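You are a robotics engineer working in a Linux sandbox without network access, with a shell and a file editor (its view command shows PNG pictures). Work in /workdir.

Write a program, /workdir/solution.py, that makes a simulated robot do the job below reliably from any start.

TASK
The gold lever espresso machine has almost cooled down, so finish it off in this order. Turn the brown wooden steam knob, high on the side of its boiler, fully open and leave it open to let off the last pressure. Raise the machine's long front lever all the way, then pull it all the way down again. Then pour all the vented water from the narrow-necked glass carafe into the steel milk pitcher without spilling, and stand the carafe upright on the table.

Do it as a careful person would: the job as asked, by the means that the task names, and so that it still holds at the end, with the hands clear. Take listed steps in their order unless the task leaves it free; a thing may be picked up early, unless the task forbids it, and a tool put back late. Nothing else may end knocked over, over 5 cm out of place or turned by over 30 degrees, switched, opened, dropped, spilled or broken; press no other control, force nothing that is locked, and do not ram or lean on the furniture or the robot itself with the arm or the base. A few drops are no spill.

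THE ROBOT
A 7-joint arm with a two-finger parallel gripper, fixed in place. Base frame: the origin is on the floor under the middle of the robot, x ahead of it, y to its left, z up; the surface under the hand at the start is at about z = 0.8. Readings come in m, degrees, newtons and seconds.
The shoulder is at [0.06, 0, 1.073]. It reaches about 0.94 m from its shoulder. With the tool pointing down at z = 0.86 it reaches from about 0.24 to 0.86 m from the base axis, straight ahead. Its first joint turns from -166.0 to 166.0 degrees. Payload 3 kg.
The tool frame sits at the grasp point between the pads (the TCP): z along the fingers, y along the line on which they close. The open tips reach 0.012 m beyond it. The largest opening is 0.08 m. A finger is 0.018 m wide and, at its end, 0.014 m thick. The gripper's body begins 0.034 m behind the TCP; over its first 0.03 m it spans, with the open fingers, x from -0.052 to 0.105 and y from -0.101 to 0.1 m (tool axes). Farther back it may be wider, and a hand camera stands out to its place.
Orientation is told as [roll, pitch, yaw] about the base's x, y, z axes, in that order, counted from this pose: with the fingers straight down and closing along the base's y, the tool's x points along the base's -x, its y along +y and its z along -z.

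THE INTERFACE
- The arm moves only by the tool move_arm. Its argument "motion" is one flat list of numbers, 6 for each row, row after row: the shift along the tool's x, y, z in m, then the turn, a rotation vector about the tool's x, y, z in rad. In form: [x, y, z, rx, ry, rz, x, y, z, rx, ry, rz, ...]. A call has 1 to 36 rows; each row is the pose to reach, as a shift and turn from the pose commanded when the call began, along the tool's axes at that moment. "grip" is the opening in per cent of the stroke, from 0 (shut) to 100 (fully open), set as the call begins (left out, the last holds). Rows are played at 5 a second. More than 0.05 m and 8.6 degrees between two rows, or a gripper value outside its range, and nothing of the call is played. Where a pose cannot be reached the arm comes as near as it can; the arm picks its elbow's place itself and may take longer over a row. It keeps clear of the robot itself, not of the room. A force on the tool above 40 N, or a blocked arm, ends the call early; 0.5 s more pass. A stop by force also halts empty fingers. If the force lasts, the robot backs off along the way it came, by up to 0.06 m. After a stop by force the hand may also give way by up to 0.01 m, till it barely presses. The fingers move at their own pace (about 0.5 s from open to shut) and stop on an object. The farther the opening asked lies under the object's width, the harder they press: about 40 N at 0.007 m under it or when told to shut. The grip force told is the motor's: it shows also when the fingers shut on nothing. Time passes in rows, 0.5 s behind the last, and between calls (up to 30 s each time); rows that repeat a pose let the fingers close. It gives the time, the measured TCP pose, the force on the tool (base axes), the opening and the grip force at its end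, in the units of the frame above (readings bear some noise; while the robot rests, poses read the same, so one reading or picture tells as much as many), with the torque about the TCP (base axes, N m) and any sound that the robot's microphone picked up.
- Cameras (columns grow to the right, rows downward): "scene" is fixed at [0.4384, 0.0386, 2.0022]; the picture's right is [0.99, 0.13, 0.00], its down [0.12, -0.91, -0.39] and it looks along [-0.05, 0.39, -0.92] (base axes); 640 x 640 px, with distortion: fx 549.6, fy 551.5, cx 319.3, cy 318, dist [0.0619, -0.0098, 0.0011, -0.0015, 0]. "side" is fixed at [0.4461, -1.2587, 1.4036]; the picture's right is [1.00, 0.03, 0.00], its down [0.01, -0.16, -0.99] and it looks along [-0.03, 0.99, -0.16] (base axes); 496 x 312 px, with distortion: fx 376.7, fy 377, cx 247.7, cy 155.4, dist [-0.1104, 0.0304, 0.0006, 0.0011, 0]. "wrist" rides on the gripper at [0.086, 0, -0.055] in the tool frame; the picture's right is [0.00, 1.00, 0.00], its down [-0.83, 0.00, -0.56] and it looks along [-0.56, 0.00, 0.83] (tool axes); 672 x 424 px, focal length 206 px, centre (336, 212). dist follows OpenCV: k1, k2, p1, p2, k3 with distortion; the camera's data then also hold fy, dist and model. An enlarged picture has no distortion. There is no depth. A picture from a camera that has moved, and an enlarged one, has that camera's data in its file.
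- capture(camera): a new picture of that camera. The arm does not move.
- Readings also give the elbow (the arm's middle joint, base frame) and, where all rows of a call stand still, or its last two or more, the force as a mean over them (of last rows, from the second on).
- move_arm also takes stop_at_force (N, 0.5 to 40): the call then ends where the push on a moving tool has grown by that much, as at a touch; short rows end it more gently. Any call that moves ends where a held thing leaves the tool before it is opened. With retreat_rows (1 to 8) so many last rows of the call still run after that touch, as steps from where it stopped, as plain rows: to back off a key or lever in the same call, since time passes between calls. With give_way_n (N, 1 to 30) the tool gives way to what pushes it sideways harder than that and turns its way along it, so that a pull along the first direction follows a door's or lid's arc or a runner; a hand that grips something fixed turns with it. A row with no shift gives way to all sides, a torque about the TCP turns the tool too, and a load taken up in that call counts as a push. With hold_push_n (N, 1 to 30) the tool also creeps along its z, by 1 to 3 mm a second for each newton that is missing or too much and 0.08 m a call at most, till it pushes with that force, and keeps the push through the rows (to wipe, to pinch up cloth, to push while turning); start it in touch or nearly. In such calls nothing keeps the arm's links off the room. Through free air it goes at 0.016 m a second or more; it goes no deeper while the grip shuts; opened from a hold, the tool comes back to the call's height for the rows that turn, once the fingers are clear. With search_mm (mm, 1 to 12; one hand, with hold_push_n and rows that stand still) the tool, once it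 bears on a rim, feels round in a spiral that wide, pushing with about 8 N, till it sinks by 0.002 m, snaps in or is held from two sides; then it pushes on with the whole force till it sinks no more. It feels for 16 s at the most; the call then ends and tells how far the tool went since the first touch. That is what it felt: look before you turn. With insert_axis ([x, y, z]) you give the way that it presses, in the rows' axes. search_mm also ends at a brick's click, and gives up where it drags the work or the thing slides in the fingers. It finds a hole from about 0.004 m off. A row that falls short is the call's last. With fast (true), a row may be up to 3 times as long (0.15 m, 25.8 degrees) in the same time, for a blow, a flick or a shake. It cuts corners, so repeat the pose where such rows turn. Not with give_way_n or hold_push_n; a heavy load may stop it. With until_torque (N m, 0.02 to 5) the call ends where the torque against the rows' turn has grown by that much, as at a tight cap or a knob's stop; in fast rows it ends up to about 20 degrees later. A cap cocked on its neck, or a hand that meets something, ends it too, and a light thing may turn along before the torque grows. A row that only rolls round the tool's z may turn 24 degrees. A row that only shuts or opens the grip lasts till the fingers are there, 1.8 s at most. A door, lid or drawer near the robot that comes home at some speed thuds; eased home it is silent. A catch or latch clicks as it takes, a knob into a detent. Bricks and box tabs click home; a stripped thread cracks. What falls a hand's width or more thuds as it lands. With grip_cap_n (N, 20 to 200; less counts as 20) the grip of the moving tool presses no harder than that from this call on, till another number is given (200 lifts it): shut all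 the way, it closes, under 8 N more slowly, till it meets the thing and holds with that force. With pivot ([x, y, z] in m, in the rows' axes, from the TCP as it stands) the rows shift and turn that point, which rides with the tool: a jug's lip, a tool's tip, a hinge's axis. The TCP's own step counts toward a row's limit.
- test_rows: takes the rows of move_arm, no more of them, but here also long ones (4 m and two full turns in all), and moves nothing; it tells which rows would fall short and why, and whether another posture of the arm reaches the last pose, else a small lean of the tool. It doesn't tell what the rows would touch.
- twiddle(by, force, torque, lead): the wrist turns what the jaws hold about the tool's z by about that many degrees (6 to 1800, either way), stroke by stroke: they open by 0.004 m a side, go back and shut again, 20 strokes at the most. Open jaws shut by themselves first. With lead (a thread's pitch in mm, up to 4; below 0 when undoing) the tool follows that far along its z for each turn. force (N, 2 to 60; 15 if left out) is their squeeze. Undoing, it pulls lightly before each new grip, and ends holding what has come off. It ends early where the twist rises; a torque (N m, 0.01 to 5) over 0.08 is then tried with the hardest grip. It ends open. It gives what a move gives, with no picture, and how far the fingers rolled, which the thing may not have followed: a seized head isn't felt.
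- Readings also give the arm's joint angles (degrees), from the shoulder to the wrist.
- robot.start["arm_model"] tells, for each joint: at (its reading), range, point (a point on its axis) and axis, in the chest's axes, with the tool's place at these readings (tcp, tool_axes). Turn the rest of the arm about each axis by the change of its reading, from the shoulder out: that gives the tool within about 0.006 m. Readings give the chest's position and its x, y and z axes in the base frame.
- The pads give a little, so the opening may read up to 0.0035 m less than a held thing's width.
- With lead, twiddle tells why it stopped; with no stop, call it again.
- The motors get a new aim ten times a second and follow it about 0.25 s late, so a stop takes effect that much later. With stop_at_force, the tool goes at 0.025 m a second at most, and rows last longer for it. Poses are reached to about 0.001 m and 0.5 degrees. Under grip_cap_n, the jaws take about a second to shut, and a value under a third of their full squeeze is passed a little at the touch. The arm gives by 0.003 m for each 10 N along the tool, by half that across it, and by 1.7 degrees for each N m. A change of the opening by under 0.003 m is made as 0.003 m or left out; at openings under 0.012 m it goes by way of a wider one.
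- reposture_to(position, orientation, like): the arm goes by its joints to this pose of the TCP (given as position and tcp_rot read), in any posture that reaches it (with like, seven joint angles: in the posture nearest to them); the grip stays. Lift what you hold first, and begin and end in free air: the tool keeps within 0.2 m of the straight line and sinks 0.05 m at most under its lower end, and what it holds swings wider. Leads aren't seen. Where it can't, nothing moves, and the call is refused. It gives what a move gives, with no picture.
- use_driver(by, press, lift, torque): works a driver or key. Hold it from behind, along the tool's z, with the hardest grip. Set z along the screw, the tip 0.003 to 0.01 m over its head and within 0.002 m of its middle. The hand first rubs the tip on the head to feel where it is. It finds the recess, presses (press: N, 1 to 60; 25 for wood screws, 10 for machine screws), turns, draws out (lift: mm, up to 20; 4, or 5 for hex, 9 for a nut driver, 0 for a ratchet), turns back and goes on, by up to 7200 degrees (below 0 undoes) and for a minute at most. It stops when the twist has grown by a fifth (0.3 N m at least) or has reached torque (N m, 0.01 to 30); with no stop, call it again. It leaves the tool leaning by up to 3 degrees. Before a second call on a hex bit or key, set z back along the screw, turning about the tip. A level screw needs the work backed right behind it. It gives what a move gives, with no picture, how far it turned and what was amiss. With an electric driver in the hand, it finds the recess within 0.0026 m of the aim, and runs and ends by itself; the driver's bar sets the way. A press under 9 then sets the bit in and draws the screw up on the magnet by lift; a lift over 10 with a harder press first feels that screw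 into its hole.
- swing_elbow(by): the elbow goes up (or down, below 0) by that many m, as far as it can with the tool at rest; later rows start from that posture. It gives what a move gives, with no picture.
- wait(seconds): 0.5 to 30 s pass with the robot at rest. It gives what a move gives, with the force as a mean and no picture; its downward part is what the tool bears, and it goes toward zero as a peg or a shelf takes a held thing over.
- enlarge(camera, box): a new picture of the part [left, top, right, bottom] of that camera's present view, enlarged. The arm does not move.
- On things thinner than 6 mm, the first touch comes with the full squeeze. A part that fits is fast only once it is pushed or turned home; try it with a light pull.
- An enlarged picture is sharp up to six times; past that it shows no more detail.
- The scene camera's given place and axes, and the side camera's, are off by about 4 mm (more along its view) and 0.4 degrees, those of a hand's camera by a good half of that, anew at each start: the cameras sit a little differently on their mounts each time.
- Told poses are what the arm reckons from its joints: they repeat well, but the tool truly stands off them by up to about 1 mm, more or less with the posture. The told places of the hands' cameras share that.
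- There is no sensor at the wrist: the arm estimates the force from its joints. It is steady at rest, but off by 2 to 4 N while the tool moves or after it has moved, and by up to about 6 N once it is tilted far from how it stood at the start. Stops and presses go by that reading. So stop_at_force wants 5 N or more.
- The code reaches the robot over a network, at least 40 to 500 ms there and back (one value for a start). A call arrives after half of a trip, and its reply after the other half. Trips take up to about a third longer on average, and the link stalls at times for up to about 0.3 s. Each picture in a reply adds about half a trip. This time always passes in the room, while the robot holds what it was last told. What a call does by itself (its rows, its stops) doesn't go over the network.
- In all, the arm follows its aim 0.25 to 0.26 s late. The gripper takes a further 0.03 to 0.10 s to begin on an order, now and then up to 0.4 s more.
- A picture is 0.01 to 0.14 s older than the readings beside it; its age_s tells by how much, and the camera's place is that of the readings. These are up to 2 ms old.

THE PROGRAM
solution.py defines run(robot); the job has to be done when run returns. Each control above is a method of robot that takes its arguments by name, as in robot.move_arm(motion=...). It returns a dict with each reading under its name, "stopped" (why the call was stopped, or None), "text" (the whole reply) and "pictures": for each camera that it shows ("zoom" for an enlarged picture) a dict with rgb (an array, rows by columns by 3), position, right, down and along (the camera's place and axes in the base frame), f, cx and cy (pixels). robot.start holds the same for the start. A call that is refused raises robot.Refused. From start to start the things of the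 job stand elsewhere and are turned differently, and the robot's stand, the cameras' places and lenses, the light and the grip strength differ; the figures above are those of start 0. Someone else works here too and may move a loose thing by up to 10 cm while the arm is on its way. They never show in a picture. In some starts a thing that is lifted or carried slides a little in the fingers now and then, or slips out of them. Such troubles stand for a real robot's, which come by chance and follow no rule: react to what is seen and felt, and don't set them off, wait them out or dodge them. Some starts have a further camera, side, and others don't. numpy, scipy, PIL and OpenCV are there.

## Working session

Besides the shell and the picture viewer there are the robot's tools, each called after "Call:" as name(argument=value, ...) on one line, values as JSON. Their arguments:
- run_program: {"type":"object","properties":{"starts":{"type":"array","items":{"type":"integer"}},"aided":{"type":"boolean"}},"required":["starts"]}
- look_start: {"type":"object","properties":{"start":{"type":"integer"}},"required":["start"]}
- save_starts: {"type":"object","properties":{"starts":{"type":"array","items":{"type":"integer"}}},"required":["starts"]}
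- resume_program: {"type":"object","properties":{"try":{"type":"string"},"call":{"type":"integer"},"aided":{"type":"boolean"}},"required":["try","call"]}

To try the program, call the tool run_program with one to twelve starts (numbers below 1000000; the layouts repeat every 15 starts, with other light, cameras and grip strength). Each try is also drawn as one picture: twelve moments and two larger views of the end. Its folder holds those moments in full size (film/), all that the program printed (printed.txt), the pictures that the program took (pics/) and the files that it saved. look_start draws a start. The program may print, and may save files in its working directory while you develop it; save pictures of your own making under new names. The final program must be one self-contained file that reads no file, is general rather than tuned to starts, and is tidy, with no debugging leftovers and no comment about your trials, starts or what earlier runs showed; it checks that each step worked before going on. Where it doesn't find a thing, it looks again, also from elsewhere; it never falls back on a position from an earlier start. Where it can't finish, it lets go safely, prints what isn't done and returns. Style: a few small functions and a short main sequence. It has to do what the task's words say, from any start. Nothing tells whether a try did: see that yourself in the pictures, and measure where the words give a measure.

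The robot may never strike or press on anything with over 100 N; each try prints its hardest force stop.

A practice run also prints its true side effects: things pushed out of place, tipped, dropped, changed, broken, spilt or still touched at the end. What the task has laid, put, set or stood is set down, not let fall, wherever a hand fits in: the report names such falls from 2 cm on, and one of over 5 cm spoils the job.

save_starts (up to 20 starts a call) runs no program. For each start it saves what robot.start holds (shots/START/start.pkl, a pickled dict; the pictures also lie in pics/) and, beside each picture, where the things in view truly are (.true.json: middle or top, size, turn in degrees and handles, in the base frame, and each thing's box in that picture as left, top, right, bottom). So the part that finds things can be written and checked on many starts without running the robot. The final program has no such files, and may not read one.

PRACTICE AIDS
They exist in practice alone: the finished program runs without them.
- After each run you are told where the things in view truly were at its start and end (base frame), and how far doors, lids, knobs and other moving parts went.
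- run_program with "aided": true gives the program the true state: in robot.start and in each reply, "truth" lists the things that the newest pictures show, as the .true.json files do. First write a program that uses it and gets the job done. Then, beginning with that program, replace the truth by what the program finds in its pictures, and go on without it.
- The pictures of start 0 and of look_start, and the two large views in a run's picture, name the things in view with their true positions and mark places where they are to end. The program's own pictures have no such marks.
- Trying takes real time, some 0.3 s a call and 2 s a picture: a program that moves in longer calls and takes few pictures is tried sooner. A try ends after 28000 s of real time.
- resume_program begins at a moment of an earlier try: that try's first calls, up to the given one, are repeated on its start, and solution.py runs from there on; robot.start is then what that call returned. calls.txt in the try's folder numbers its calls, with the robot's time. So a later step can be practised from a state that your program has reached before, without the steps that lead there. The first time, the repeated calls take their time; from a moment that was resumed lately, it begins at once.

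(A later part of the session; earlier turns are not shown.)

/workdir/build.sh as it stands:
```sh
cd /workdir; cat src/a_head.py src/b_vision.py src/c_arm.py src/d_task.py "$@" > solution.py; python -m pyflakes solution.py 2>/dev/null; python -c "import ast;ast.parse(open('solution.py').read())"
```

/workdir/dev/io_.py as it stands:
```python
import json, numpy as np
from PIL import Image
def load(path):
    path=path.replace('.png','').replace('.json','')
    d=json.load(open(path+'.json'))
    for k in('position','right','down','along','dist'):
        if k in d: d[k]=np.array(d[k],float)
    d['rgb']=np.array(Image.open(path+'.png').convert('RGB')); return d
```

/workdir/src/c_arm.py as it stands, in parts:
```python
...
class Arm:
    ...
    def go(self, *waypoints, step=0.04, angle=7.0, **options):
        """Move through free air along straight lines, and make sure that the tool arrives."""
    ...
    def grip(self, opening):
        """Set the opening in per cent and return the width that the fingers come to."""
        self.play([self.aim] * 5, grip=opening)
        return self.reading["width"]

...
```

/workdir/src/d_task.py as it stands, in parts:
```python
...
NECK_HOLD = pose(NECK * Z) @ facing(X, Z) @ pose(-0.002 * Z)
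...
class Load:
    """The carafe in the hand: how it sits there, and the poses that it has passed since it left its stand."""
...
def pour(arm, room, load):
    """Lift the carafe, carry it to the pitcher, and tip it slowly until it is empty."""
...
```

```bash
cd /workdir && cat src/d_task.py; cat dev/log.py; cat dev/cl.py; cat dev/v.py
```

```text
# ---------------------------------------------------------------- the knob

def knob_hold(knob, pitch):
    """The pose that pinches the knob's rim from above its front, camera outward, clear of the steam wand."""
    return knob @ pose(-0.004 * Y) @ turn(Y, pitch) @ turn(Z, 12) @ facing(X, -Y) @ pose(-0.006 * Z)


def steepest_pitch(arm, knob):
    """The steepest pitch at which the knob can be held without stretching the arm fully."""
    length = np.linalg.norm(arm.points[[1, 4]] - arm.points[3], axis=1).sum()
    wrist = within(arm.tool, arm.points[4])
    for pitch in range(60, 44, -1):
        shoulder = within(knob_hold(knob, pitch), arm.points[1])
        if np.hypot(shoulder[2] - wrist[2], np.hypot(*shoulder[:2]) - np.hypot(*wrist[:2])) < length - 0.007:
            return pitch
    return 44


def see_knob(arm, knob, spread):
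    """The knob's place, with the machine's axes, and its angle, as far as its like lobes tell that."""
    close = arm.zoom(arm.look(), knob[:3, 3], 0.08)
    fits = [fit(close, knob_shape, knob @ turn(-Y, angle), [spread] * 3 + [0, 7, 0], 0.002) for angle in (0, 20, 40)]
    frame, score = max(fits, key=lambda found: found[1])
    require(score > 0.5, "the steam knob is not where it was seen")
    return pose(frame[:3, 3], knob[:3, :3]), bearing(frame[:3, 0] @ knob[:3, [0, 2]])


def turn_knob(arm, knob, steep):
    """Turn the knob open stroke by stroke, until it is seen to have come to its stop."""
    angle, turned, idle = see_knob(arm, knob, 0.001)[1], 0, 0
    for _ in range(40):
        length = np.clip(KNOB_TRAVEL + 5 - turned, 8, max(9, steep - 40))
        arm.grip(0)
        require(arm.holds(KNOB_WIDTH), "the fingers missed the steam knob")
        arm.play([knob_hold(knob, steep - part) for part in np.linspace(0, length, 8)], stop_at_force=25)
        arm.grip(63)
        arm.go(knob_hold(knob, steep), angle=4)
        before, angle = angle, see_knob(arm, knob, 0.001)[1]
        step = (angle - before + 20) % KNOB_LOBE - 20
        turned, idle = turned + step, idle + 1 if step < 1.5 else 0
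        if idle >= 2 and abs((angle - KNOB_TRAVEL + 30) % KNOB_LOBE - 30) < 4:
            return
        require(idle < 4, "the steam knob sticks")
    raise Trouble("the steam knob does not come to its stop")


def open_knob(arm, machine):
    """Open the steam knob fully; returns the machine's frame as it was seen from close by."""
    knob = machine @ pose(KNOB)
    steep = steepest_pitch(arm, knob)
    way = [knob_hold(knob, steep) @ pose(-back * Z) for back in (0.2, 0.15, 0.1, 0.05, 0)]
    begin(arm, Room(machine, BODY_BULK + LEVER_BULK), [way + [knob_hold(knob, steep - 11)]])
    arm.go(way[1], grip=63)
    machine, score = fit(arm.look(), machine_shape, machine, [0.008, 0.008, 0.003, 0, 0, 1], 0.005)
    require(score > MACHINE.least, "the machine is not where it was seen")
    try:
        arm.go(knob_hold(machine @ pose(KNOB), steep) @ pose(-0.045 * Z))
        knob, _ = see_knob(arm, machine @ pose(KNOB), 0.004)
        steep = steepest_pitch(arm, knob)
        arm.go(knob_hold(knob, steep), step=0.005, stop_at_force=10)
        turn_knob(arm, knob, steep)
    finally:
        arm.back_off(63, 0.15)
    return knob @ pose(-KNOB)


# ---------------------------------------------------------------- the lever

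def lever_frame(machine, angle):
    return machine @ pose(LEVER_PIVOT) @ turn(Y, angle - LEVER_DROOP)


def lever_hold(machine, angle):
    """The pose that holds the lever's handle when the lever is raised by angle."""
    handle = carried(lever_frame(machine, angle), -LEVER_HOLD * X)
    pitch = 52 + 14 * angle / LEVER_TRAVEL
    return pose(handle, machine[:3, :3]) @ turn(Y, pitch) @ facing(X, -Z) @ pose(-0.0035 * Z)


def reach_lever(arm, machine):
    """Bring the hand before the lever; returns the machine's frame, turned about the knob as seen from there."""
    way = [lever_hold(machine, 0) @ pose(-back * Z) for back in (0.16, 0.12, 0.08, 0.04)]
    arc = [lever_hold(machine, angle) for angle in np.linspace(0, LEVER_TRAVEL + 2, 9)]
    begin(arm, Room(machine, BODY_BULK + KNOB_BULK), [way + arc])
    arm.go(way[2], grip=80)
    knob, score = fit(arm.look(), lambda eye: machine_shape(eye + KNOB) - KNOB, machine @ pose(KNOB),
                      [0, 0.001, 0, 0, 0, 1], 0.002)
    require(score > MACHINE.least, "the machine is not where it was seen")
    return knob @ pose(-KNOB)


def see_lever(arm, machine):
    """The lever's angle, seen by the hand's camera from before its handle."""
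    view, angles = arm.look(), np.arange(-3, LEVER_TRAVEL + 3, 0.25)
    frames = lever_frame(machine, angles)
    scores = [view.match(frame, lever_shape(within(frame, view.eye)), 1.5) for frame in frames]
    require(max(scores) > 0.25, "the lever is not to be seen")
    return angles[np.argmax(scores)]


def take_handle(arm, machine, angle):
    arm.go(lever_hold(machine, angle) @ pose(-0.08 * Z))
    arm.go(lever_hold(machine, angle), step=0.015)
    arm.grip(0)
    require(arm.holds(HANDLE_WIDTH), "the fingers missed the lever's handle")


def move_lever(arm, machine, start, end):
    """Take the held lever from start to the stop at end; tells whether that stop was felt."""
    way = np.sign(end - start)
    stopped = arm.play([lever_hold(machine, angle) for angle in np.linspace(start, end - 2 * way, 24)])
    last = [lever_hold(machine, end + way * over) for over in np.arange(-1.75, 3, 0.25)]
    return not stopped and arm.feel(last) and arm.holds(HANDLE_WIDTH)


def work_lever(arm, machine):
    """Raise the lever to its upper stop, pull it to its lower one, and see that it stays there."""
    angle, stops = 0, [LEVER_TRAVEL, 0]
    try:
        for _ in range(3):
            take_handle(arm, machine, angle)
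            while stops and move_lever(arm, machine, angle, stops[0]):
                angle = stops.pop(0)
            arm.back_off(80, 0.08)
            angle = see_lever(arm, machine)
            if not stops and angle < 2:
                return
            stops = stops or [0]
        raise Trouble("the lever does not come to its stop")
    finally:
        arm.back_off(80, 0.08)


# ---------------------------------------------------------------- planning the pour

NECK_HOLD = pose(NECK * Z) @ facing(X, Z) @ pose(-0.002 * Z)


def load_of(hold):
    """The carafe's balls in the tool frame, where hold is the tool's pose in the carafe's frame."""
    return np.column_stack([within(hold, CARAFE_BULK[:, :3]), CARAFE_BULK[:, 3]])


def tipping(side, hold):
    """The carafe's poses at TILTS, tipped toward side with its lip low over a pitcher at the origin."""
    balls = np.vstack([HAND_BULK, load_of(hold)])
    tipped = pose((-0.016, 0, 0)) @ turn(Y, TILTS) @ pose((-CARAFE_RIM, 0, -CARAFE_TOP)) @ turn(Z, -side)
    centres = carried(tipped @ hold, balls[:, :3])
    aside = np.maximum(0, np.linalg.norm(centres[..., :2], axis=-1) - PITCHER_WITH_HANDLE)
    overlap = (balls[:, 3] + LIP_GAP) ** 2 - aside ** 2
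    needed = np.where(overlap > 0, np.sqrt(np.abs(overlap)) - centres[..., 2], 0).max(1)
    wanted = np.interp(TILTS, [0, TILTS[FIRST_LOOK], 75], [CARAFE_TOP + CARRY_HEIGHT - PITCHER_TOP, 0.11, 0.018])
    heights = np.maximum(np.maximum.accumulate(needed[::-1])[::-1], wanted)
    return turn(Z, side) @ pose(np.outer(PITCHER_TOP + heights, Z)) @ tipped


def glide(start, place, spin):
    """Straight paths from poses to places, turning about the vertical by spin on the way."""
    parts = np.linspace(0, 1, 14)
    places = start[..., None, :3, 3] + parts[:, None] * (place - start[..., :3, 3])[..., None, :]
    return pose(places, turn(Z, np.multiply.outer(spin, parts))[..., :3, :3] @ start[..., None, :3, :3])


def plan_pour(arm, room, joints, starts, costs, hold):
    """The best carry and pour from any of several poses of the lifted carafe: its number, the spin and the side."""
    start, spin = (a.ravel() for a in np.meshgrid(np.arange(len(starts)), np.arange(-180, 181, 15), indexing="ij"))
    frames = pose(room.pitcher[:3, 3]) @ turn(Z, bearing(starts[start, :3, 0]) + spin)
    carries = glide(starts[start], carried(frames, CARRY_HEIGHT * Z - 0.02 * X), spin)
    cost, there = rehearse(arm, room, joints[start], carries @ hold, load_of(hold))
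    cost += costs[start]
    good, plans = np.argsort(cost)[:250], []
    for side in (-75, -62, -48, 48, 62, 75):
        shape = tipping(side, hold)
        fall = np.interp(90, TILTS, carried(shape @ turn(Z, side), (CARAFE_RIM, 0, CARAFE_TOP))[:, 2]) - PITCHER_TOP
        total = cost[good] + rehearse(arm, room, there[good], frames[good, None] @ shape @ hold, load_of(hold))[0]
        best = good[total.argmin()]
        plans.append((total.min() + 15 * fall + 2 * np.cos(np.radians(side)), start[best], spin[best], side))
    require(np.isfinite(min(plans)[0]), "the arm finds no clear way to pour into the pitcher")
    return min(plans)[1:]


def way_in(stand):
    """The poses by which the hand comes down behind the carafe and then moves in to its neck."""
    behind = [pose(up * Z) @ stand @ NECK_HOLD @ pose(-0.075 * Z) for up in (0.3, 0.225, 0.15, 0.075, 0)]
    return behind + [stand @ NECK_HOLD @ pose(-0.035 * Z), stand @ NECK_HOLD]


def plan_hold(arm, room, carafe):
    """The carafe's frame, turned the way that the hand should come in, and the posture to begin with."""
    stands = carafe @ turn(Z, np.arange(0, 360, 15))
    which, first, cost, last = entries(arm, room, np.array([way_in(stand) for stand in stands]), 40)
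    unlike = [i for i in range(len(which))
              if not np.any((which[:i] == which[i]) & (np.abs(last[:i] - last[i]).max(1) < 0.7))][:50]
    lifts = pose(np.outer(np.linspace(0.05, CARRY_HEIGHT, 3), Z)) @ stands[which[unlike], None]
    lift_cost, lifted = rehearse(arm, room, last[unlike], lifts @ NECK_HOLD)
    best = unlike[plan_pour(arm, room, lifted, lifts[:, -1], cost[unlike] + lift_cost, NECK_HOLD)[0]]
    return stands[which[best]], first[best]


# ---------------------------------------------------------------- the pour

class Load:
    """The carafe in the hand: how it sits there, and the poses that it has passed since it left its stand."""

    def __init__(self, arm, stand):
        self.arm, self.hold, self.stand, self.trail = arm, NECK_HOLD, stand, []

    def check(self):
        """Make sure that it is still held, and see how it has slid; returns the view."""
        require(self.arm.holds(NECK_WIDTH), "the carafe is not in the fingers")
        view, tool = self.arm.look(), self.arm.measured()
        seen, score = fit(view, lambda eye: within(self.hold, carafe_shape(carried(self.hold, eye))), tool,
                          [0.003, 0.0005, 0.002, 0, 6, 0], 0.002)
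        if score > 0.35:
            self.hold = self.hold @ np.linalg.inv(seen) @ tool
        return view

    def move(self, poses, **pace):
        self.arm.go(*(poses @ self.hold), **pace)
        self.trail += list(poses)
        return self.check()

    def put_back(self):
        """Bring it back the way it came, lower it until the table is felt, and let go gently."""
        self.arm.go(*(passed @ self.hold for passed in self.trail[::-1]), step=0.03, angle=5.5)
        self.check()
        steps = pose(np.outer(np.arange(0.006, -0.012, -0.001), Z)) @ self.stand @ self.hold
        self.arm.go(steps[0], step=0.005)
        require(self.arm.feel(steps[1:]), "the table is not felt under the carafe")
        for opening in np.linspace(self.arm.reading["width"] / 0.0008 + 4, 100, 5):
            self.arm.grip(opening)


def see_again(arm, view, thing, frame):
    """A thing's frame, moved to where the view shows it, which has to be close by."""
    seen = spot(arm, view, thing._replace(least=0.8 * thing.least), frame[:3, 3], 0.02)
    require(seen is not None, f"the {thing.name} is not where it was seen")
    return pose((*seen[:2, 3], TABLE), frame[:3, :3])


def pour(arm, room, load):
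    """Lift the carafe, carry it to the pitcher, and tip it slowly until it is empty."""
    load.check()
    for height in (0.02, CARRY_HEIGHT):
        load.move(pose([height * Z]) @ load.stand, step=0.015)
    lifted = load.trail[-1]
    _, spin, side = plan_pour(arm, room, arm.joints()[None], lifted[None], np.zeros(1), load.hold)
    over = pose(room.pitcher[:3, 3], lifted[:3, :3]) @ turn(Z, spin)
    load.move(glide(lifted, (over @ tipping(side, load.hold))[0, :3, 3], spin)[1:], step=0.025, angle=5)
    view = load.move(over @ tipping(side, load.hold)[1:FIRST_LOOK + 1], step=0.015, angle=5.5)
    for stage in range(FIRST_LOOK + 1, len(TILTS)):
        if TILTS[stage] < 90:
            over = see_again(arm, view, PITCHER, over)
        view = load.move(over @ tipping(side, load.hold)[[stage]], step=0.004, angle=1)
    arm.reading = arm.robot.wait(seconds=2)


def empty_carafe(arm, machine):
    """Find both vessels, pour the one into the other, and see that the carafe stands again."""
    room = Room(machine, BODY_BULK + KNOB_BULK + LEVER_BULK)
    room.pitcher, views = find(arm, room, PITCHER)
    carafe, more_views = find(arm, room, CARAFE)
    room.clutter = clutter_map(views + more_views, carafe)
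    stand, posture = plan_hold(arm, room, carafe)
    arm.swing(posture)
    for stage in (2, 3, 4):
        arm.go(way_in(stand)[stage], step=0.03, grip=100)
        stand = see_again(arm, arm.look(), CARAFE, stand)
    try:
        arm.go(stand @ NECK_HOLD, step=0.01)
        arm.grip(0)
        load = Load(arm, stand)
        pour(arm, room, load)
    finally:
        if arm.holds(NECK_WIDTH):
            load.put_back()
        arm.back_off(100, 0.075)
    see_again(arm, arm.look(), CARAFE, stand)


# ---------------------------------------------------------------- the job

def attempt(step, arm, machine):
    """Do a step; where it goes wrong with the hand free, look for everything anew and try again."""
    for tries_left in (3, 2, 1, 0):
        try:
            if machine is None:
                arm.calibrate()
                machine, _ = find(arm, Room(), MACHINE)
            return step(arm, machine)
        except (Trouble, arm.robot.Refused):
            if not tries_left or arm.holds(NECK_WIDTH):
                raise
            machine = None


def run(robot):
    arm = Arm(robot)
    undone = ["opening the steam knob", "raising and lowering the lever", "pouring and setting down the carafe"]
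    try:
        machine = attempt(open_knob, arm, None)
        undone.pop(0)
        machine = attempt(reach_lever, arm, machine)
        work_lever(arm, machine)
        undone.pop(0)
        attempt(empty_carafe, arm, machine)
    except (Trouble, robot.Refused) as trouble:
        print(f"Gave up: {trouble}. Not done: {'; '.join(undone)}.")
    if not arm.holds(NECK_WIDTH):
        rise(arm)


# ---- development logging
import pickle, time, traceback, inspect
np.set_printoptions(precision=1, suppress=True, linewidth=200)
OUT, KEEP, KNOWN = [], {}, {}
def say(*a): OUT.append(" ".join(str(x) for x in a))
def caller(n=2): return inspect.stack()[n].function
class Spy:
    def __init__(self, robot): self.r, self.start, self.Refused, self.n = robot, robot.start, robot.Refused, 0
    def __getattr__(self, name):
        def call(**k):
            r = getattr(self.r, name)(**k); self.n += 1
            for t in r.get("truth", []): KNOWN[t["name"]] = t
            if r.get("stopped"): say("STOP", self.n, r["stopped"], r.get("ft_force"))
            if "ft_force" in r: KEEP.setdefault("calls", []).append((self.n, [f.function for f in inspect.stack()[1:5]], r["ft_force"], r["width"], r["finger_force"], r["position"]))
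            return r
        return call
def true_foot(name):
    t = KNOWN[name]
    return np.array(t["centre"][:2] + [0.8]) + (0.018 * turn(Z, t["yaw"])[:3, 0] if name == "milk pitcher" else 0)
_fit = fit
def fit(view, shape, guess, spread, blur):
    f, sc = _fit(view, shape, guess, spread, blur); who = caller(); err = ""
    try:
        if shape is carafe_shape: err = 1000 * (f[:3, 3] - true_foot("glass carafe"))[:2]
        if shape is pitcher_shape: err = 1000 * (f[:3, 3] - true_foot("milk pitcher"))[:2]
        if shape is machine_shape: err = 1000 * (carried(f, KNOB) - KNOWN["steam knob"]["centre"])
    except KeyError: pass
    if who != "<listcomp>" and shape is not knob_shape: say("fit", who, shape.__name__, view.camera, f"{sc:.2f}", err)
    return f, sc
_see_knob = see_knob
def see_knob(arm, knob, spread):
    k, a = _see_knob(arm, knob, spread); say("knob", f"{a:.1f}", KNOWN.get("steam knob", {}).get("now")); return k, a
_see_lever = see_lever
def see_lever(arm, m):
    a = _see_lever(arm, m); say("lever", a, KNOWN.get("brew lever", {}).get("now")); return a
_feel = Arm.feel
def feel(self, poses):
    n = len(KEEP["calls"]); r = _feel(self, poses); way = unit((poses[-1] - poses[0])[:3, 3])
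    say("feel", r, np.array([-way @ c[2] for c in KEEP["calls"][n:]]))
    if KNOWN: self.look(); say("   lever", KNOWN.get("brew lever", {}).get("now"), "carafe z", KNOWN.get("glass carafe", {}).get("foot_top_z"))
    return r
Arm.feel = feel
_check = Load.check
def check(self):
    v = _check(self); t = KNOWN.get("glass carafe"); tool = self.arm.measured()
    OUT[-1] += f" hold {1000 * within(self.hold, 0.0705 * Z)} {np.degrees(np.arccos((tool @ np.linalg.inv(self.hold))[2, 2])):.0f} w {self.arm.reading['width']}"
    if t: OUT[-1] += f" true {1000 * within(tool, t['centre'])} {t['tilt']}"
    return v
Load.check = check
_plan_pour = plan_pour
def plan_pour(*a):
    r = _plan_pour(*a); say("plan", r); return r
_clutter_map = clutter_map
def clutter_map(views, carafe):
    m = _clutter_map(views, carafe); KEEP["clutter"] = (m.astype(np.float16), carafe, [(v.camera, dict(v.picture, position=v.eye, rgb=cv2.imencode(".png", v.rgb)[1])) for v in views]); return m
_require = require
def require(holds, trouble):
    if not holds: say("TROUBLE", trouble, [f.function for f in inspect.stack()[1:5]]); print(OUT[-1])
    _require(holds, trouble)
_run = run
def run(robot):
    t = time.process_time()
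    try:
        _run(Spy(robot))
    finally:
        say("cpu", round(time.process_time() - t))
        open("log.txt", "w").write("\n".join(OUT) + "\n"); pickle.dump(KEEP, open("keep.pkl", "wb"))
exec(open('/workdir/dev/v.py').read())
ims=[]
for r in sys.argv[1:]:
    m,c,vs=pickle.load(open(f'/workdir/runs/{r}/keep.pkl','rb'))['clutter']
    vs=[View(cam,dict(p,rgb=cv2.imdecode(p['rgb'],1)),0) for cam,p in vs]
    m=clutter_map(vs,c)
    cells=table_grid((0,0),REACH,CELL)+0.045*Z; ci=np.round((c[:2,3]+REACH)/CELL).astype(int)
    sl=(slice(max(0,ci[1]-100),ci[1]+100),slice(max(0,ci[0]-100),ci[0]+100))
    for v in vs if len(sys.argv)<4 else vs[2:3]:
        im=cv2.resize(sample(v.rgb,v.pixels(cells))[sl],None,fx=2,fy=2); k=cv2.resize((m[sl]==0).astype(np.uint8),None,fx=2,fy=2,interpolation=0)
        cv2.drawContours(im,cv2.findContours(k,cv2.RETR_LIST,1)[0],-1,(0,255,0),1); ims.append(label(im[::-1].copy(),r))
sheet(ims,4)
import pickle, glob, sys, json, time
for _f in ('a_head','b_vision','c_arm','d_task'): exec(open(f'/workdir/src/{_f}.py').read())
from PIL import Image
sys.path.insert(0,'/workdir/dev')
from io_ import load
np.set_printoptions(precision=4, suppress=True, linewidth=200)
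def logs(run):
    L=pickle.load(open(f'/workdir/runs/{run}/log.pkl','rb'))
    for l in L: l['pic']['rgb']=cv2.imdecode(l['pic']['rgb'],1)
    return L
def tool_of(pic):
    v=View('wrist',pic,0); c=pose(v.eye,np.column_stack([-v.axes[:,1],v.axes[:,0],v.axes[:,2]]))
    return c@np.linalg.inv(pose(CAMERA_PLACE)@facing(CAMERA_SIGHT,X))
def draw(view,curves,k=2,box=None,col=(0,255,0),im=None,dots=True):
    if im is None: im=cv2.resize(view.rgb,None,fx=k,fy=k,interpolation=cv2.INTER_CUBIC)
    px=(view.pixels(np.asarray(curves))+0.5+0.5j)*k-0.5-0.5j
    for p in px.ravel():
        if np.isfinite(p) and abs(p)<1e4: cv2.circle(im,(int(round(p.real*8)),int(round(p.imag*8))),8,col,-1,cv2.LINE_AA,3)
    return im
def crop(im,view,P,size,k,out=400):
    c=(view.pixels(np.asarray(P,float))+0.5+0.5j)*k; h=size*view.scale(np.asarray(P,float))*k/2; s=out/(2*h)
    return cv2.warpAffine(im,np.array([[s,0,out/2-s*c.real],[0,s,out/2-s*c.imag]]),(out,out),flags=cv2.INTER_AREA if s<1 else cv2.INTER_LINEAR)
def sheet(ims,n,path='/workdir/dev/a.png'):
    h=max(i.shape[0] for i in ims); w=max(i.shape[1] for i in ims); r=-(-len(ims)//n); o=np.zeros((r*h,n*w,3),np.uint8)
    for j,i in enumerate(ims): o[j//n*h:j//n*h+i.shape[0],j%n*w:j%n*w+i.shape[1]]=i
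    Image.fromarray(o).save(path)
def label(im,t): cv2.putText(im,str(t),(3,14),0,0.45,(255,255,0),1,cv2.LINE_AA); return im
def true_machine(T):
    k = T["steam knob"]; ey = -unit(k["axis"])
    return pose(np.array(k["centre"]) + 0.12 * ey - [0, 0, 0.228], np.column_stack([np.cross(ey, Z), ey, Z]))
def mount_of(pic):
    tool=tool_of(pic); f,sc=fit(View('wrist',pic,0),finger_shape,tool,[.003,.003,.003,0,0,0],0.002)
    return -carried(np.linalg.inv(tool),f[:3,3])
def views(run):
    L=logs(run); mo=mount_of(load(f'/workdir/runs/{run}/pics/000_wrist'))
    for l in L: l['view']=View(l['cam'],l['pic'],l['tool'][:3,:3]@mo if l['cam']=='wrist' else np.zeros(3))
    return L
def scene(s):
    v=View('scene',load(f'/workdir/shots/{s}/pics/000_scene'),0)
    return v,{t['name']:t for t in json.load(open(f'/workdir/shots/{s}/pics/000_scene.true.json'))['things']}
def rectify(v,frame,x0,x1,y0,y1,res,grid=0.02):
    gx,gy=np.meshgrid(np.arange(x0,x1,res),np.arange(y1,y0,-res)); P=carried(frame,np.stack([gx,gy,0*gx],-1).reshape(-1,3)).reshape(gx.shape+(3,))
    return sample(v.rgb,v.pixels(P))
def ticks(im,x0,x1,y0,y1,res,grid=0.02):
    im=np.ascontiguousarray(np.clip(im,0,255).astype(np.uint8))
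    for x in np.arange(np.ceil(x0/grid)*grid,x1,grid):
        for y in np.arange(np.ceil(y0/grid)*grid,y1,grid): cv2.circle(im,(int(round((x-x0)/res)),int(round((y1-y)/res))),1,(0,255,255),-1)
        cv2.putText(im,'%d'%round(x*1000),(int((x-x0)/res)-10,12),0,0.35,(255,255,255))
    for y in np.arange(np.ceil(y0/grid)*grid,y1,grid): cv2.putText(im,'%d'%round(y*1000),(0,int((y1-y)/res)+4),0,0.35,(255,255,255))
    return im
def show(v,frame,outline,k=2,im=None,col=(0,255,0)):
    return draw(v,carried(frame,outline.mean(1)),k=k,im=im,col=col)
RUNS=[f'015_start{i}' for i in range(1,6)]+[f'016_start{i}' for i in range(6,16)]
def foot(T,name):
    t=T[name]; return np.array(t["centre"][:2]+[0.8])+(0.018*turn(Z,t["yaw"])[:3,0] if name=="milk pitcher" else 0)
```

```bash
cd /workdir && python - <<'E'
import re
p='src/d_task.py'; s=open(p).read()
s=s.replace("if not stops and angle < 2:","if not stops and angle < 4:")
s=s.replace("""    try:
        arm.go(stand @ NECK_HOLD, step=0.01)
        arm.grip(0)
        load = Load(arm, stand)
        pour(arm, room, load)
""","""    load = Load(arm, stand)
    try:
        arm.go(stand @ NECK_HOLD, step=0.01)
        arm.grip(0)
        pour(arm, room, load)
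""")
open(p,'w').write(s)
E
sh build.sh dev/log.py
```

```text
(no output)
```

Call:
run_program(starts=[17,18,20,21,22,23,24,25,26,27,28,29], aided=true)

```text
start 17: the program ran to its end; ended at 304 s after 238 calls; force stops 0; side effects: none; picture: runs/020_start17/film.png
truly, at the start (base frame, m): steam knob middle [0.636, 0.707, 1.028], turned to 0.0 degrees (shut 0.0, open 120.0); brew lever middle [0.337, 0.578, 1.048], turned to -0.0 degrees (shut 0.0, open 62.0); glass carafe middle [0.351, 0.096, 0.871], turned -45.0 degrees; milk pitcher middle [0.546, 0.45, 0.847], turned -23.0 degrees; wooden table top [0.812, 0.176, 0.8], turned -45.0 degrees
truly, at the end (base frame, m): steam knob middle [0.637, 0.708, 1.028], turned to 120.0 degrees (shut 0.0, open 120.0); brew lever middle [0.339, 0.577, 1.048], turned to -0.0 degrees (shut 0.0, open 62.0); glass carafe middle [0.349, 0.101, 0.871], turned -53.0 degrees; milk pitcher middle [0.546, 0.45, 0.847], turned -23.0 degrees; wooden table top [0.812, 0.176, 0.8], turned -45.0 degrees; basket box lid middle [0.547, 0.138, 0.864], turned to -0.0 degrees (shut 0.0, open 150.0); basket box middle [0.547, 0.143, 0.832], turned 177.0 degrees
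truly, parts that move: steam knob turns from 0 (shut) to 120 (open) degrees: 0 at the start, 0 to 120 on the way, 120 at the end; brew lever turns from 0 (shut) to 62 (open) degrees: -0 at the start, -0 to 62 on the way, -0 at the end; piston rod slides from 0 (shut) to 36 (open) mm: -0 at the start, -0 to 33.5 on the way, -0 at the end; gauge needle turns from 0 (shut) to 270 (open) degrees: 7.5 at the start, 7.5 to 7.5 on the way, 7.5 at the end; steam wand turns from 0 (shut) to 55 (open) degrees: -0 at the start, -0 to -0 on the way, -0 at the end; boiler switch turns from 0 (shut) to 50 (open) degrees: -0 at the start, -0 to -0 on the way, -0 at the end; dial turns from 0 (shut) to 355 (open) degrees: 0 at the start, 0 to 0 on the way, 0 at the end; basket box lid turns from 0 (shut) to 150 (open) degrees: -0 at the start, -0 to -0 on the way, -0 at the end

start 18: the program ran to its end; ended at 334 s after 242 calls; force stops 0; side effects: none; picture: runs/020_start18/film.png
truly, at the start (base frame, m): steam knob middle [0.672, 0.672, 1.028], turned to 0.0 degrees (shut 0.0, open 120.0); brew lever middle [0.373, 0.542, 1.048], turned to -0.0 degrees (shut 0.0, open 62.0); glass carafe middle [0.373, 0.1, 0.871], turned 10.0 degrees; milk pitcher middle [0.688, 0.356, 0.847], turned 106.0 degrees; wooden table top [0.848, 0.141, 0.8], turned -45.0 degrees
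truly, at the end (base frame, m): steam knob middle [0.672, 0.672, 1.028], turned to 120.0 degrees (shut 0.0, open 120.0); brew lever middle [0.373, 0.542, 1.048], turned to 0.0 degrees (shut 0.0, open 62.0); glass carafe middle [0.367, 0.099, 0.871], turned 13.0 degrees; milk pitcher middle [0.688, 0.356, 0.847], turned 106.0 degrees; wooden table top [0.848, 0.141, 0.8], turned -45.0 degrees; basket box lid middle [0.595, 0.116, 0.864], turned to -0.0 degrees (shut 0.0, open 150.0); espresso cup middle [0.373, 0.245, 0.828], turned -135.0 degrees; basket box middle [0.595, 0.12, 0.832], turned 177.0 degrees
truly, parts that move: steam knob turns from 0 (shut) to 120 (open) degrees: 0 at the start, 0 to 120 on the way, 120 at the end; brew lever turns from 0 (shut) to 62 (open) degrees: -0 at the start, -0 to 62 on the way, 0 at the end; piston rod slides from 0 (shut) to 36 (open) mm: -0 at the start, -0 to 33.5 on the way, 0 at the end; gauge needle turns from 0 (shut) to 270 (open) degrees: 7.5 at the start, 6.4 to 7.5 on the way, 6.4 at the end; steam wand turns from 0 (shut) to 55 (open) degrees: -0 at the start, -0 to -0 on the way, -0 at the end; boiler switch turns from 0 (shut) to 50 (open) degrees: -0 at the start, -0 to -0 on the way, -0 at the end; dial turns from 0 (shut) to 355 (open) degrees: 0 at the start, 0 to 0 on the way, 0 at the end; basket box lid turns from 0 (shut) to 150 (open) degrees: -0 at the start, -0 to -0 on the way, -0 at the end

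start 20: the program ran to its end; ended at 277 s after 217 calls; force stops 0; side effects: none; picture: runs/020_start20/film.png
truly, at the start (base frame, m): steam knob middle [0.707, 0.636, 1.028], turned to 0.0 degrees (shut 0.0, open 120.0); brew lever middle [0.408, 0.507, 1.048], turned to -0.0 degrees (shut 0.0, open 62.0); glass carafe middle [0.464, 0.106, 0.871], turned 104.0 degrees; milk pitcher middle [0.719, 0.535, 0.847], turned -164.0 degrees; wooden table top [0.883, 0.105, 0.8], turned -45.0 degrees
truly, at the end (base frame, m): steam knob middle [0.707, 0.637, 1.028], turned to 120.0 degrees (shut 0.0, open 120.0); brew lever middle [0.408, 0.507, 1.048], turned to 0.1 degrees (shut 0.0, open 62.0); glass carafe middle [0.465, 0.101, 0.871], turned 104.0 degrees; milk pitcher middle [0.719, 0.535, 0.847], turned -164.0 degrees; wooden table top [0.883, 0.105, 0.8], turned -45.0 degrees; basket box lid middle [0.682, 0.132, 0.864], turned to -0.0 degrees (shut 0.0, open 150.0); basket box middle [0.682, 0.136, 0.832], turned 177.0 degrees; espresso cup middle [0.46, 0.262, 0.828], turned -135.0 degrees
truly, parts that move: steam knob turns from 0 (shut) to 120 (open) degrees: 0 at the start, 0 to 120 on the way, 120 at the end; brew lever turns from 0 (shut) to 62 (open) degrees: -0 at the start, -0 to 62 on the way, 0.1 at the end; piston rod slides from 0 (shut) to 36 (open) mm: -0 at the start, -0 to 33.5 on the way, 0 at the end; gauge needle turns from 0 (shut) to 270 (open) degrees: 7.5 at the start, 6.4 to 7.5 on the way, 6.4 at the end; steam wand turns from 0 (shut) to 55 (open) degrees: -0 at the start, -0 to -0 on the way, -0 at the end; boiler switch turns from 0 (shut) to 50 (open) degrees: -0 at the start, -0 to -0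 on the way, -0 at the end; dial turns from 0 (shut) to 355 (open) degrees: 0 at the start, 0 to 0 on the way, 0 at the end; basket box lid turns from 0 (shut) to 150 (open) degrees: -0 at the start, -0 to -0 on the way, -0 at the end

start 21: the program ran to its end; ended at 262 s after 192 calls; force stops 0; side effects: none; picture: runs/020_start21/film.png
truly, at the start (base frame, m): steam knob middle [0.9, 0.0, 1.028], turned to 0.0 degrees (shut 0.0, open 120.0); brew lever middle [0.597, 0.12, 1.048], turned to -0.0 degrees (shut 0.0, open 62.0); glass carafe middle [0.362, -0.36, 0.871], turned 26.0 degrees; milk pitcher middle [0.601, -0.176, 0.847], turned -93.0 degrees; wooden table top [0.649, -0.5, 0.8], turned -90.0 degrees
truly, at the end (base frame, m): steam knob middle [0.901, 0.0, 1.028], turned to 120.0 degrees (shut 0.0, open 120.0); brew lever middle [0.597, 0.119, 1.048], turned to -0.0 degrees (shut 0.0, open 62.0); glass carafe middle [0.361, -0.361, 0.871], turned 26.0 degrees; milk pitcher middle [0.601, -0.176, 0.847], turned -93.0 degrees; wooden table top [0.649, -0.5, 0.8], turned -90.0 degrees; basket box lid middle [0.547, -0.339, 0.864], turned to -0.0 degrees (shut 0.0, open 150.0)
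truly, parts that move: steam knob turns from 0 (shut) to 120 (open) degrees: 0 at the start, 0 to 120 on the way, 120 at the end; brew lever turns from 0 (shut) to 62 (open) degrees: -0 at the start, -0 to 62 on the way, -0 at the end; piston rod slides from 0 (shut) to 36 (open) mm: -0 at the start, -0 to 33.5 on the way, -0 at the end; gauge needle turns from 0 (shut) to 270 (open) degrees: 7.5 at the start, 6.4 to 7.5 on the way, 6.4 at the end; steam wand turns from 0 (shut) to 55 (open) degrees: -0 at the start, -0 to -0 on the way, -0 at the end; boiler switch turns from 0 (shut) to 50 (open) degrees: -0 at the start, -0 to -0 on the way, -0 at the end; dial turns from 0 (shut) to 355 (open) degrees: 0 at the start, 0 to 0 on the way, 0 at the end; basket box lid turns from 0 (shut) to 150 (open) degrees: -0 at the start, -0 to -0 on the way, -0 at the end

start 22: the program ran to its end; ended at 309 s after 235 calls; force stops 0; side effects: none; picture: runs/020_start22/film.png
truly, at the start (base frame, m): steam knob middle [0.636, 0.707, 1.028], turned to 0.0 degrees (shut 0.0, open 120.0); brew lever middle [0.337, 0.578, 1.048], turned to -0.0 degrees (shut 0.0, open 62.0); glass carafe middle [0.472, 0.266, 0.871], turned -13.0 degrees; milk pitcher middle [0.762, 0.434, 0.847], turned 33.0 degrees; wooden table top [0.812, 0.176, 0.8], turned -45.0 degrees
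truly, at the end (base frame, m): steam knob middle [0.637, 0.707, 1.028], turned to 120.0 degrees (shut 0.0, open 120.0); brew lever middle [0.338, 0.577, 1.048], turned to 0.0 degrees (shut 0.0, open 62.0); glass carafe middle [0.474, 0.269, 0.871], turned -15.0 degrees; milk pitcher middle [0.762, 0.434, 0.847], turned 33.0 degrees; wooden table top [0.812, 0.176, 0.8], turned -45.0 degrees; espresso cup middle [0.469, 0.412, 0.828], turned -135.0 degrees; espresso cup middle [0.416, 0.487, 0.828], turned 155.0 degrees; piston rod middle [0.468, 0.708, 1.072], slid to 0.0 (shut 0.0, open 0.036); basket box lid middle [0.691, 0.283, 0.864], turned to -0.0 degrees (shut 0.0, open 150.0)
truly, parts that move: steam knob turns from 0 (shut) to 120 (open) degrees: 0 at the start, 0 to 120 on the way, 120 at the end; brew lever turns from 0 (shut) to 62 (open) degrees: -0 at the start, -0 to 62 on the way, 0 at the end; piston rod slides from 0 (shut) to 36 (open) mm: -0 at the start, -0 to 33.5 on the way, 0 at the end; gauge needle turns from 0 (shut) to 270 (open) degrees: 7.5 at the start, 7.5 to 7.5 on the way, 7.5 at the end; steam wand turns from 0 (shut) to 55 (open) degrees: -0 at the start, -0 to -0 on the way, -0 at the end; boiler switch turns from 0 (shut) to 50 (open) degrees: -0 at the start, -0 to -0 on the way, -0 at the end; dial turns from 0 (shut) to 355 (open) degrees: 0 at the start, 0 to 0 on the way, 0 at the end; left table drawer slides from 0 (shut) to 280 (open) mm: 0 at the start, 0 to 0 on the way, 0 at the end

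start 23: the program ran to its end; ended at 379 s after 289 calls; force stops 0; side effects: none; picture: runs/020_start23/film.png
truly, at the start (base frame, m): steam knob middle [0.742, -0.601, 1.028], turned to 0.0 degrees (shut 0.0, open 120.0); brew lever middle [0.613, -0.302, 1.048], turned to -0.0 degrees (shut 0.0, open 62.0); glass carafe middle [0.163, -0.315, 0.871], turned -114.0 degrees; milk pitcher middle [0.454, -0.609, 0.847], turned -75.0 degrees; wooden table top [0.211, -0.777, 0.8], turned -135.0 degrees
truly, at the end (base frame, m): steam knob middle [0.743, -0.602, 1.028], turned to 120.0 degrees (shut 0.0, open 120.0); brew lever middle [0.612, -0.303, 1.048], turned to -0.0 degrees (shut 0.0, open 62.0); glass carafe middle [0.166, -0.316, 0.871], turned -113.0 degrees; milk pitcher middle [0.454, -0.609, 0.847], turned -75.0 degrees; wooden table top [0.211, -0.777, 0.8], turned -135.0 degrees; basket box lid middle [0.187, -0.524, 0.864], turned to -0.0 degrees (shut 0.0, open 150.0); espresso cup middle [0.317, -0.303, 0.828], turned 135.0 degrees; basket box middle [0.191, -0.525, 0.832], turned 87.0 degrees
truly, parts that move: steam knob turns from 0 (shut) to 120 (open) degrees: 0 at the start, 0 to 120 on the way, 120 at the end; brew lever turns from 0 (shut) to 62 (open) degrees: -0 at the start, -0 to 62 on the way, -0 at the end; piston rod slides from 0 (shut) to 36 (open) mm: -0 at the start, -0 to 33.5 on the way, -0 at the end; gauge needle turns from 0 (shut) to 270 (open) degrees: 7.5 at the start, 7.5 to 7.5 on the way, 7.5 at the end; steam wand turns from 0 (shut) to 55 (open) degrees: -0 at the start, -0 to -0 on the way, -0 at the end; dial turns from 0 (shut) to 355 (open) degrees: 0 at the start, 0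 to 0 on the way, 0 at the end; basket box lid turns from 0 (shut) to 150 (open) degrees: -0 at the start, -0 to -0 on the way, -0 at the end

start 24: the program ran to its end; ended at 448 s after 261 calls; force stops 0; side effects: none; picture: runs/020_start24/film.png
truly, at the start (base frame, m): steam knob middle [0.636, 0.707, 1.028], turned to 0.0 degrees (shut 0.0, open 120.0); brew lever middle [0.337, 0.578, 1.048], turned to -0.0 degrees (shut 0.0, open 62.0); glass carafe middle [0.174, 0.269, 0.871], turned -98.0 degrees; milk pitcher middle [0.586, 0.487, 0.847], turned 131.0 degrees; wooden table top [0.812, 0.176, 0.8], turned -45.0 degrees
truly, at the end (base frame, m): steam knob middle [0.638, 0.708, 1.028], turned to 120.0 degrees (shut 0.0, open 120.0); brew lever middle [0.34, 0.576, 1.048], turned to 0.0 degrees (shut 0.0, open 62.0); glass carafe middle [0.173, 0.268, 0.871], turned -105.0 degrees; milk pitcher middle [0.586, 0.487, 0.847], turned 131.0 degrees; wooden table top [0.812, 0.176, 0.8], turned -45.0 degrees; espresso cup middle [0.375, 0.319, 0.828], turned -135.0 degrees; espresso cup middle [0.322, 0.394, 0.828], turned 155.0 degrees
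truly, parts that move: steam knob turns from 0 (shut) to 120 (open) degrees: 0 at the start, 0 to 120 on the way, 120 at the end; brew lever turns from 0 (shut) to 62 (open) degrees: -0 at the start, -0 to 62 on the way, 0 at the end; piston rod slides from 0 (shut) to 36 (open) mm: -0 at the start, -0 to 33.5 on the way, 0 at the end; gauge needle turns from 0 (shut) to 270 (open) degrees: 7.5 at the start, 6.4 to 7.5 on the way, 6.4 at the end; steam wand turns from 0 (shut) to 55 (open) degrees: -0 at the start, -0 to -0 on the way, -0 at the end; boiler switch turns from 0 (shut) to 50 (open) degrees: -0 at the start, -0 to -0 on the way, -0 at the end; dial turns from 0 (shut) to 355 (open) degrees: 0 at the start, 0 to 0 on the way, 0 at the end; basket box lid turns from 0 (shut) to 150 (open) degrees: -0 at the start, -0 to -0 on the way, -0 at the end

start 25: the program ran to its end; ended at 386 s after 236 calls; force stops 0; side effects: none; picture: runs/020_start25/film.png
truly, at the start (base frame, m): steam knob middle [0.707, -0.636, 1.028], turned to 0.0 degrees (shut 0.0, open 120.0); brew lever middle [0.578, -0.337, 1.048], turned to -0.0 degrees (shut 0.0, open 62.0); glass carafe middle [0.056, -0.424, 0.871], turned 124.0 degrees; milk pitcher middle [0.469, -0.725, 0.847], turned -113.0 degrees; wooden table top [0.176, -0.812, 0.8], turned -135.0 degrees
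truly, at the end (base frame, m): steam knob middle [0.707, -0.636, 1.028], turned to 120.0 degrees (shut 0.0, open 120.0); brew lever middle [0.577, -0.337, 1.048], turned to 0.0 degrees (shut 0.0, open 62.0); glass carafe middle [0.055, -0.423, 0.871], turned 120.0 degrees; milk pitcher middle [0.469, -0.725, 0.847], turned -112.0 degrees; wooden table top [0.176, -0.812, 0.8], turned -135.0 degrees; basket box lid middle [0.225, -0.633, 0.864], turned to -0.0 degrees (shut 0.0, open 150.0); basket box middle [0.229, -0.634, 0.832], turned 87.0 degrees; espresso cup middle [0.354, -0.411, 0.828], turned 135.0 degrees
truly, parts that move: steam knob turns from 0 (shut) to 120 (open) degrees: 0 at the start, 0 to 120 on the way, 120 at the end; brew lever turns from 0 (shut) to 62 (open) degrees: -0 at the start, -0 to 62 on the way, 0 at the end; piston rod slides from 0 (shut) to 36 (open) mm: -0 at the start, -0 to 33.5 on the way, 0 at the end; gauge needle turns from 0 (shut) to 270 (open) degrees: 7.5 at the start, 6.4 to 7.5 on the way, 6.4 at the end; steam wand turns from 0 (shut) to 55 (open) degrees: -0 at the start, -0 to -0 on the way, -0 at the end; boiler switch turns from 0 (shut) to 50 (open) degrees: -0 at the start, -0 to -0 on the way, -0 at the end; dial turns from 0 (shut) to 355 (open) degrees: 0 at the start, 0 to 0 on the way, 0 at the end; basket box lid turns from 0 (shut) to 150 (open) degrees: -0 at the start, -0 to -0 on the way, -0 at the end

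start 26: the program ran to its end; ended at 298 s after 236 calls; force stops 0; side effects: none; picture: runs/020_start26/film.png
truly, at the start (base frame, m): steam knob middle [0.636, 0.707, 1.028], turned to 0.0 degrees (shut 0.0, open 120.0); brew lever middle [0.337, 0.578, 1.048], turned to -0.0 degrees (shut 0.0, open 62.0); glass carafe middle [0.23, 0.361, 0.871], turned 173.0 degrees; milk pitcher middle [0.719, 0.454, 0.847], turned 100.0 degrees; wooden table top [0.812, 0.176, 0.8], turned -45.0 degrees
truly, at the end (base frame, m): steam knob middle [0.637, 0.707, 1.028], turned to 120.0 degrees (shut 0.0, open 120.0); brew lever middle [0.338, 0.577, 1.048], turned to -0.0 degrees (shut 0.0, open 62.0); glass carafe middle [0.229, 0.362, 0.871], turned 173.0 degrees; milk pitcher middle [0.719, 0.454, 0.847], turned 100.0 degrees; wooden table top [0.812, 0.176, 0.8], turned -45.0 degrees; espresso cup middle [0.346, 0.418, 0.828], turned 155.0 degrees
truly, parts that move: steam knob turns from 0 (shut) to 120 (open) degrees: 0 at the start, 0 to 120 on the way, 120 at the end; brew lever turns from 0 (shut) to 62 (open) degrees: -0 at the start, -0 to 62 on the way, -0 at the end; piston rod slides from 0 (shut) to 36 (open) mm: -0 at the start, -0 to 33.5 on the way, -0 at the end; gauge needle turns from 0 (shut) to 270 (open) degrees: 7.8 at the start, 7.5 to 7.8 on the way, 7.5 at the end; steam wand turns from 0 (shut) to 55 (open) degrees: -0 at the start, -0 to -0 on the way, -0 at the end; boiler switch turns from 0 (shut) to 50 (open) degrees: -0 at the start, -0 to -0 on the way, -0 at the end; dial turns from 0 (shut) to 355 (open) degrees: 0 at the start, 0 to 0 on the way, 0 at the end; basket box lid turns from 0 (shut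) to 150 (open) degrees: -0 at the start, -0 to -0 on the way, -0 at the end

start 27: the program ran to its end; ended at 323 s after 263 calls; force stops 0; side effects: none; picture: runs/020_start27/film.png
truly, at the start (base frame, m): steam knob middle [0.671, 0.672, 1.028], turned to 0.0 degrees (shut 0.0, open 120.0); brew lever middle [0.372, 0.542, 1.048], turned to -0.0 degrees (shut 0.0, open 62.0); glass carafe middle [0.581, 0.246, 0.871], turned 129.0 degrees; milk pitcher middle [0.726, 0.439, 0.847], turned 26.0 degrees; wooden table top [0.848, 0.141, 0.8], turned -45.0 degrees
truly, at the end (base frame, m): steam knob middle [0.672, 0.672, 1.028], turned to 120.0 degrees (shut 0.0, open 120.0); brew lever middle [0.372, 0.542, 1.048], turned to 0.0 degrees (shut 0.0, open 62.0); glass carafe middle [0.585, 0.248, 0.871], turned 129.0 degrees; milk pitcher middle [0.726, 0.439, 0.847], turned 26.0 degrees; wooden table top [0.848, 0.141, 0.8], turned -45.0 degrees; espresso cup middle [0.503, 0.376, 0.828], turned -135.0 degrees; basket box lid middle [0.726, 0.247, 0.864], turned to -0.0 degrees (shut 0.0, open 150.0); espresso cup middle [0.45, 0.451, 0.828], turned 155.0 degrees; basket box middle [0.726, 0.251, 0.832], turned 177.0 degrees; piston rod middle [0.503, 0.673, 1.072], slid to 0.0 (shut 0.0, open 0.036)
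truly, parts that move: steam knob turns from 0 (shut) to 120 (open) degrees: 0 at the start, 0 to 120 on the way, 120 at the end; brew lever turns from 0 (shut) to 62 (open) degrees: -0 at the start, -0 to 62 on the way, 0 at the end; piston rod slides from 0 (shut) to 36 (open) mm: -0 at the start, -0 to 33.5 on the way, 0 at the end; gauge needle turns from 0 (shut) to 270 (open) degrees: 7.5 at the start, 6.4 to 7.5 on the way, 6.4 at the end; steam wand turns from 0 (shut) to 55 (open) degrees: -0 at the start, -0 to -0 on the way, -0 at the end; boiler switch turns from 0 (shut) to 50 (open) degrees: -0 at the start, -0 to -0 on the way, -0 at the end; dial turns from 0 (shut) to 355 (open) degrees: 0 at the start, 0 to 0 on the way, 0 at the end; basket box lid turns from 0 (shut) to 150 (open) degrees: -0 at the start, -0 to -0 on the way, -0 at the end

start 28: the program ran to its end; ended at 337 s after 240 calls; force stops 0; side effects: none; picture: runs/020_start28/film.png
truly, at the start (base frame, m): steam knob middle [0.672, 0.672, 1.028], turned to 0.0 degrees (shut 0.0, open 120.0); brew lever middle [0.373, 0.542, 1.048], turned to -0.0 degrees (shut 0.0, open 62.0); glass carafe middle [0.361, 0.064, 0.871], turned 143.0 degrees; milk pitcher middle [0.55, 0.263, 0.847], turned 68.0 degrees; wooden table top [0.848, 0.141, 0.8], turned -45.0 degrees
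truly, at the end (base frame, m): steam knob middle [0.674, 0.673, 1.028], turned to 120.0 degrees (shut 0.0, open 120.0); brew lever middle [0.377, 0.539, 1.048], turned to -0.0 degrees (shut 0.0, open 62.0); glass carafe middle [0.361, 0.066, 0.871], turned 143.0 degrees; milk pitcher middle [0.55, 0.263, 0.847], turned 68.0 degrees; wooden table top [0.848, 0.141, 0.8], turned -45.0 degrees
truly, parts that move: steam knob turns from 0 (shut) to 120 (open) degrees: 0 at the start, 0 to 120 on the way, 120 at the end; brew lever turns from 0 (shut) to 62 (open) degrees: -0 at the start, -0 to 62 on the way, -0 at the end; piston rod slides from 0 (shut) to 36 (open) mm: -0 at the start, -0 to 33.5 on the way, -0 at the end; gauge needle turns from 0 (shut) to 270 (open) degrees: 7.5 at the start, 7.5 to 7.5 on the way, 7.5 at the end; steam wand turns from 0 (shut) to 55 (open) degrees: -0 at the start, -0 to -0 on the way, -0 at the end; boiler switch turns from 0 (shut) to 50 (open) degrees: -0 at the start, -0 to -0 on the way, -0 at the end; dial turns from 0 (shut) to 355 (open) degrees: 0 at the start, 0 to 0 on the way, 0 at the end; left table drawer slides from 0 (shut) to 280 (open) mm: 0 at the start, 0 to 0 on the way, 0 at the end

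start 29: the program ran to its end; ended at 369 s after 244 calls; force stops 0; side effects: none; picture: runs/020_start29/film.png
truly, at the start (base frame, m): steam knob middle [0.672, 0.672, 1.028], turned to 0.0 degrees (shut 0.0, open 120.0); brew lever middle [0.373, 0.542, 1.048], turned to -0.0 degrees (shut 0.0, open 62.0); glass carafe middle [0.491, 0.193, 0.871], turned 91.0 degrees; milk pitcher middle [0.652, 0.537, 0.847], turned 150.0 degrees; wooden table top [0.848, 0.141, 0.8], turned -45.0 degrees
truly, at the end (base frame, m): steam knob middle [0.673, 0.672, 1.028], turned to 120.0 degrees (shut 0.0, open 120.0); brew lever middle [0.375, 0.541, 1.048], turned to -0.0 degrees (shut 0.0, open 62.0); glass carafe middle [0.492, 0.194, 0.871], turned 90.0 degrees; milk pitcher middle [0.652, 0.537, 0.847], turned 151.0 degrees; wooden table top [0.848, 0.141, 0.8], turned -45.0 degrees; basket box lid middle [0.657, 0.249, 0.864], turned to -0.0 degrees (shut 0.0, open 150.0); basket box middle [0.658, 0.253, 0.832], turned 177.0 degrees
truly, parts that move: steam knob turns from 0 (shut) to 120 (open) degrees: 0 at the start, 0 to 120 on the way, 120 at the end; brew lever turns from 0 (shut) to 62 (open) degrees: -0 at the start, -0 to 62 on the way, -0 at the end; piston rod slides from 0 (shut) to 36 (open) mm: -0 at the start, -0 to 33.5 on the way, -0 at the end; gauge needle turns from 0 (shut) to 270 (open) degrees: 7.5 at the start, 7.5 to 7.5 on the way, 7.5 at the end; steam wand turns from 0 (shut) to 55 (open) degrees: -0 at the start, -0 to -0 on the way, -0 at the end; boiler switch turns from 0 (shut) to 50 (open) degrees: -0 at the start, -0 to -0 on the way, -0 at the end; dial turns from 0 (shut) to 355 (open)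 degrees: 0 at the start, 0 to 0 on the way, 0 at the end; basket box lid turns from 0 (shut) to 150 (open) degrees: -0 at the start, -0 to -0 on the way, -0 at the end
```

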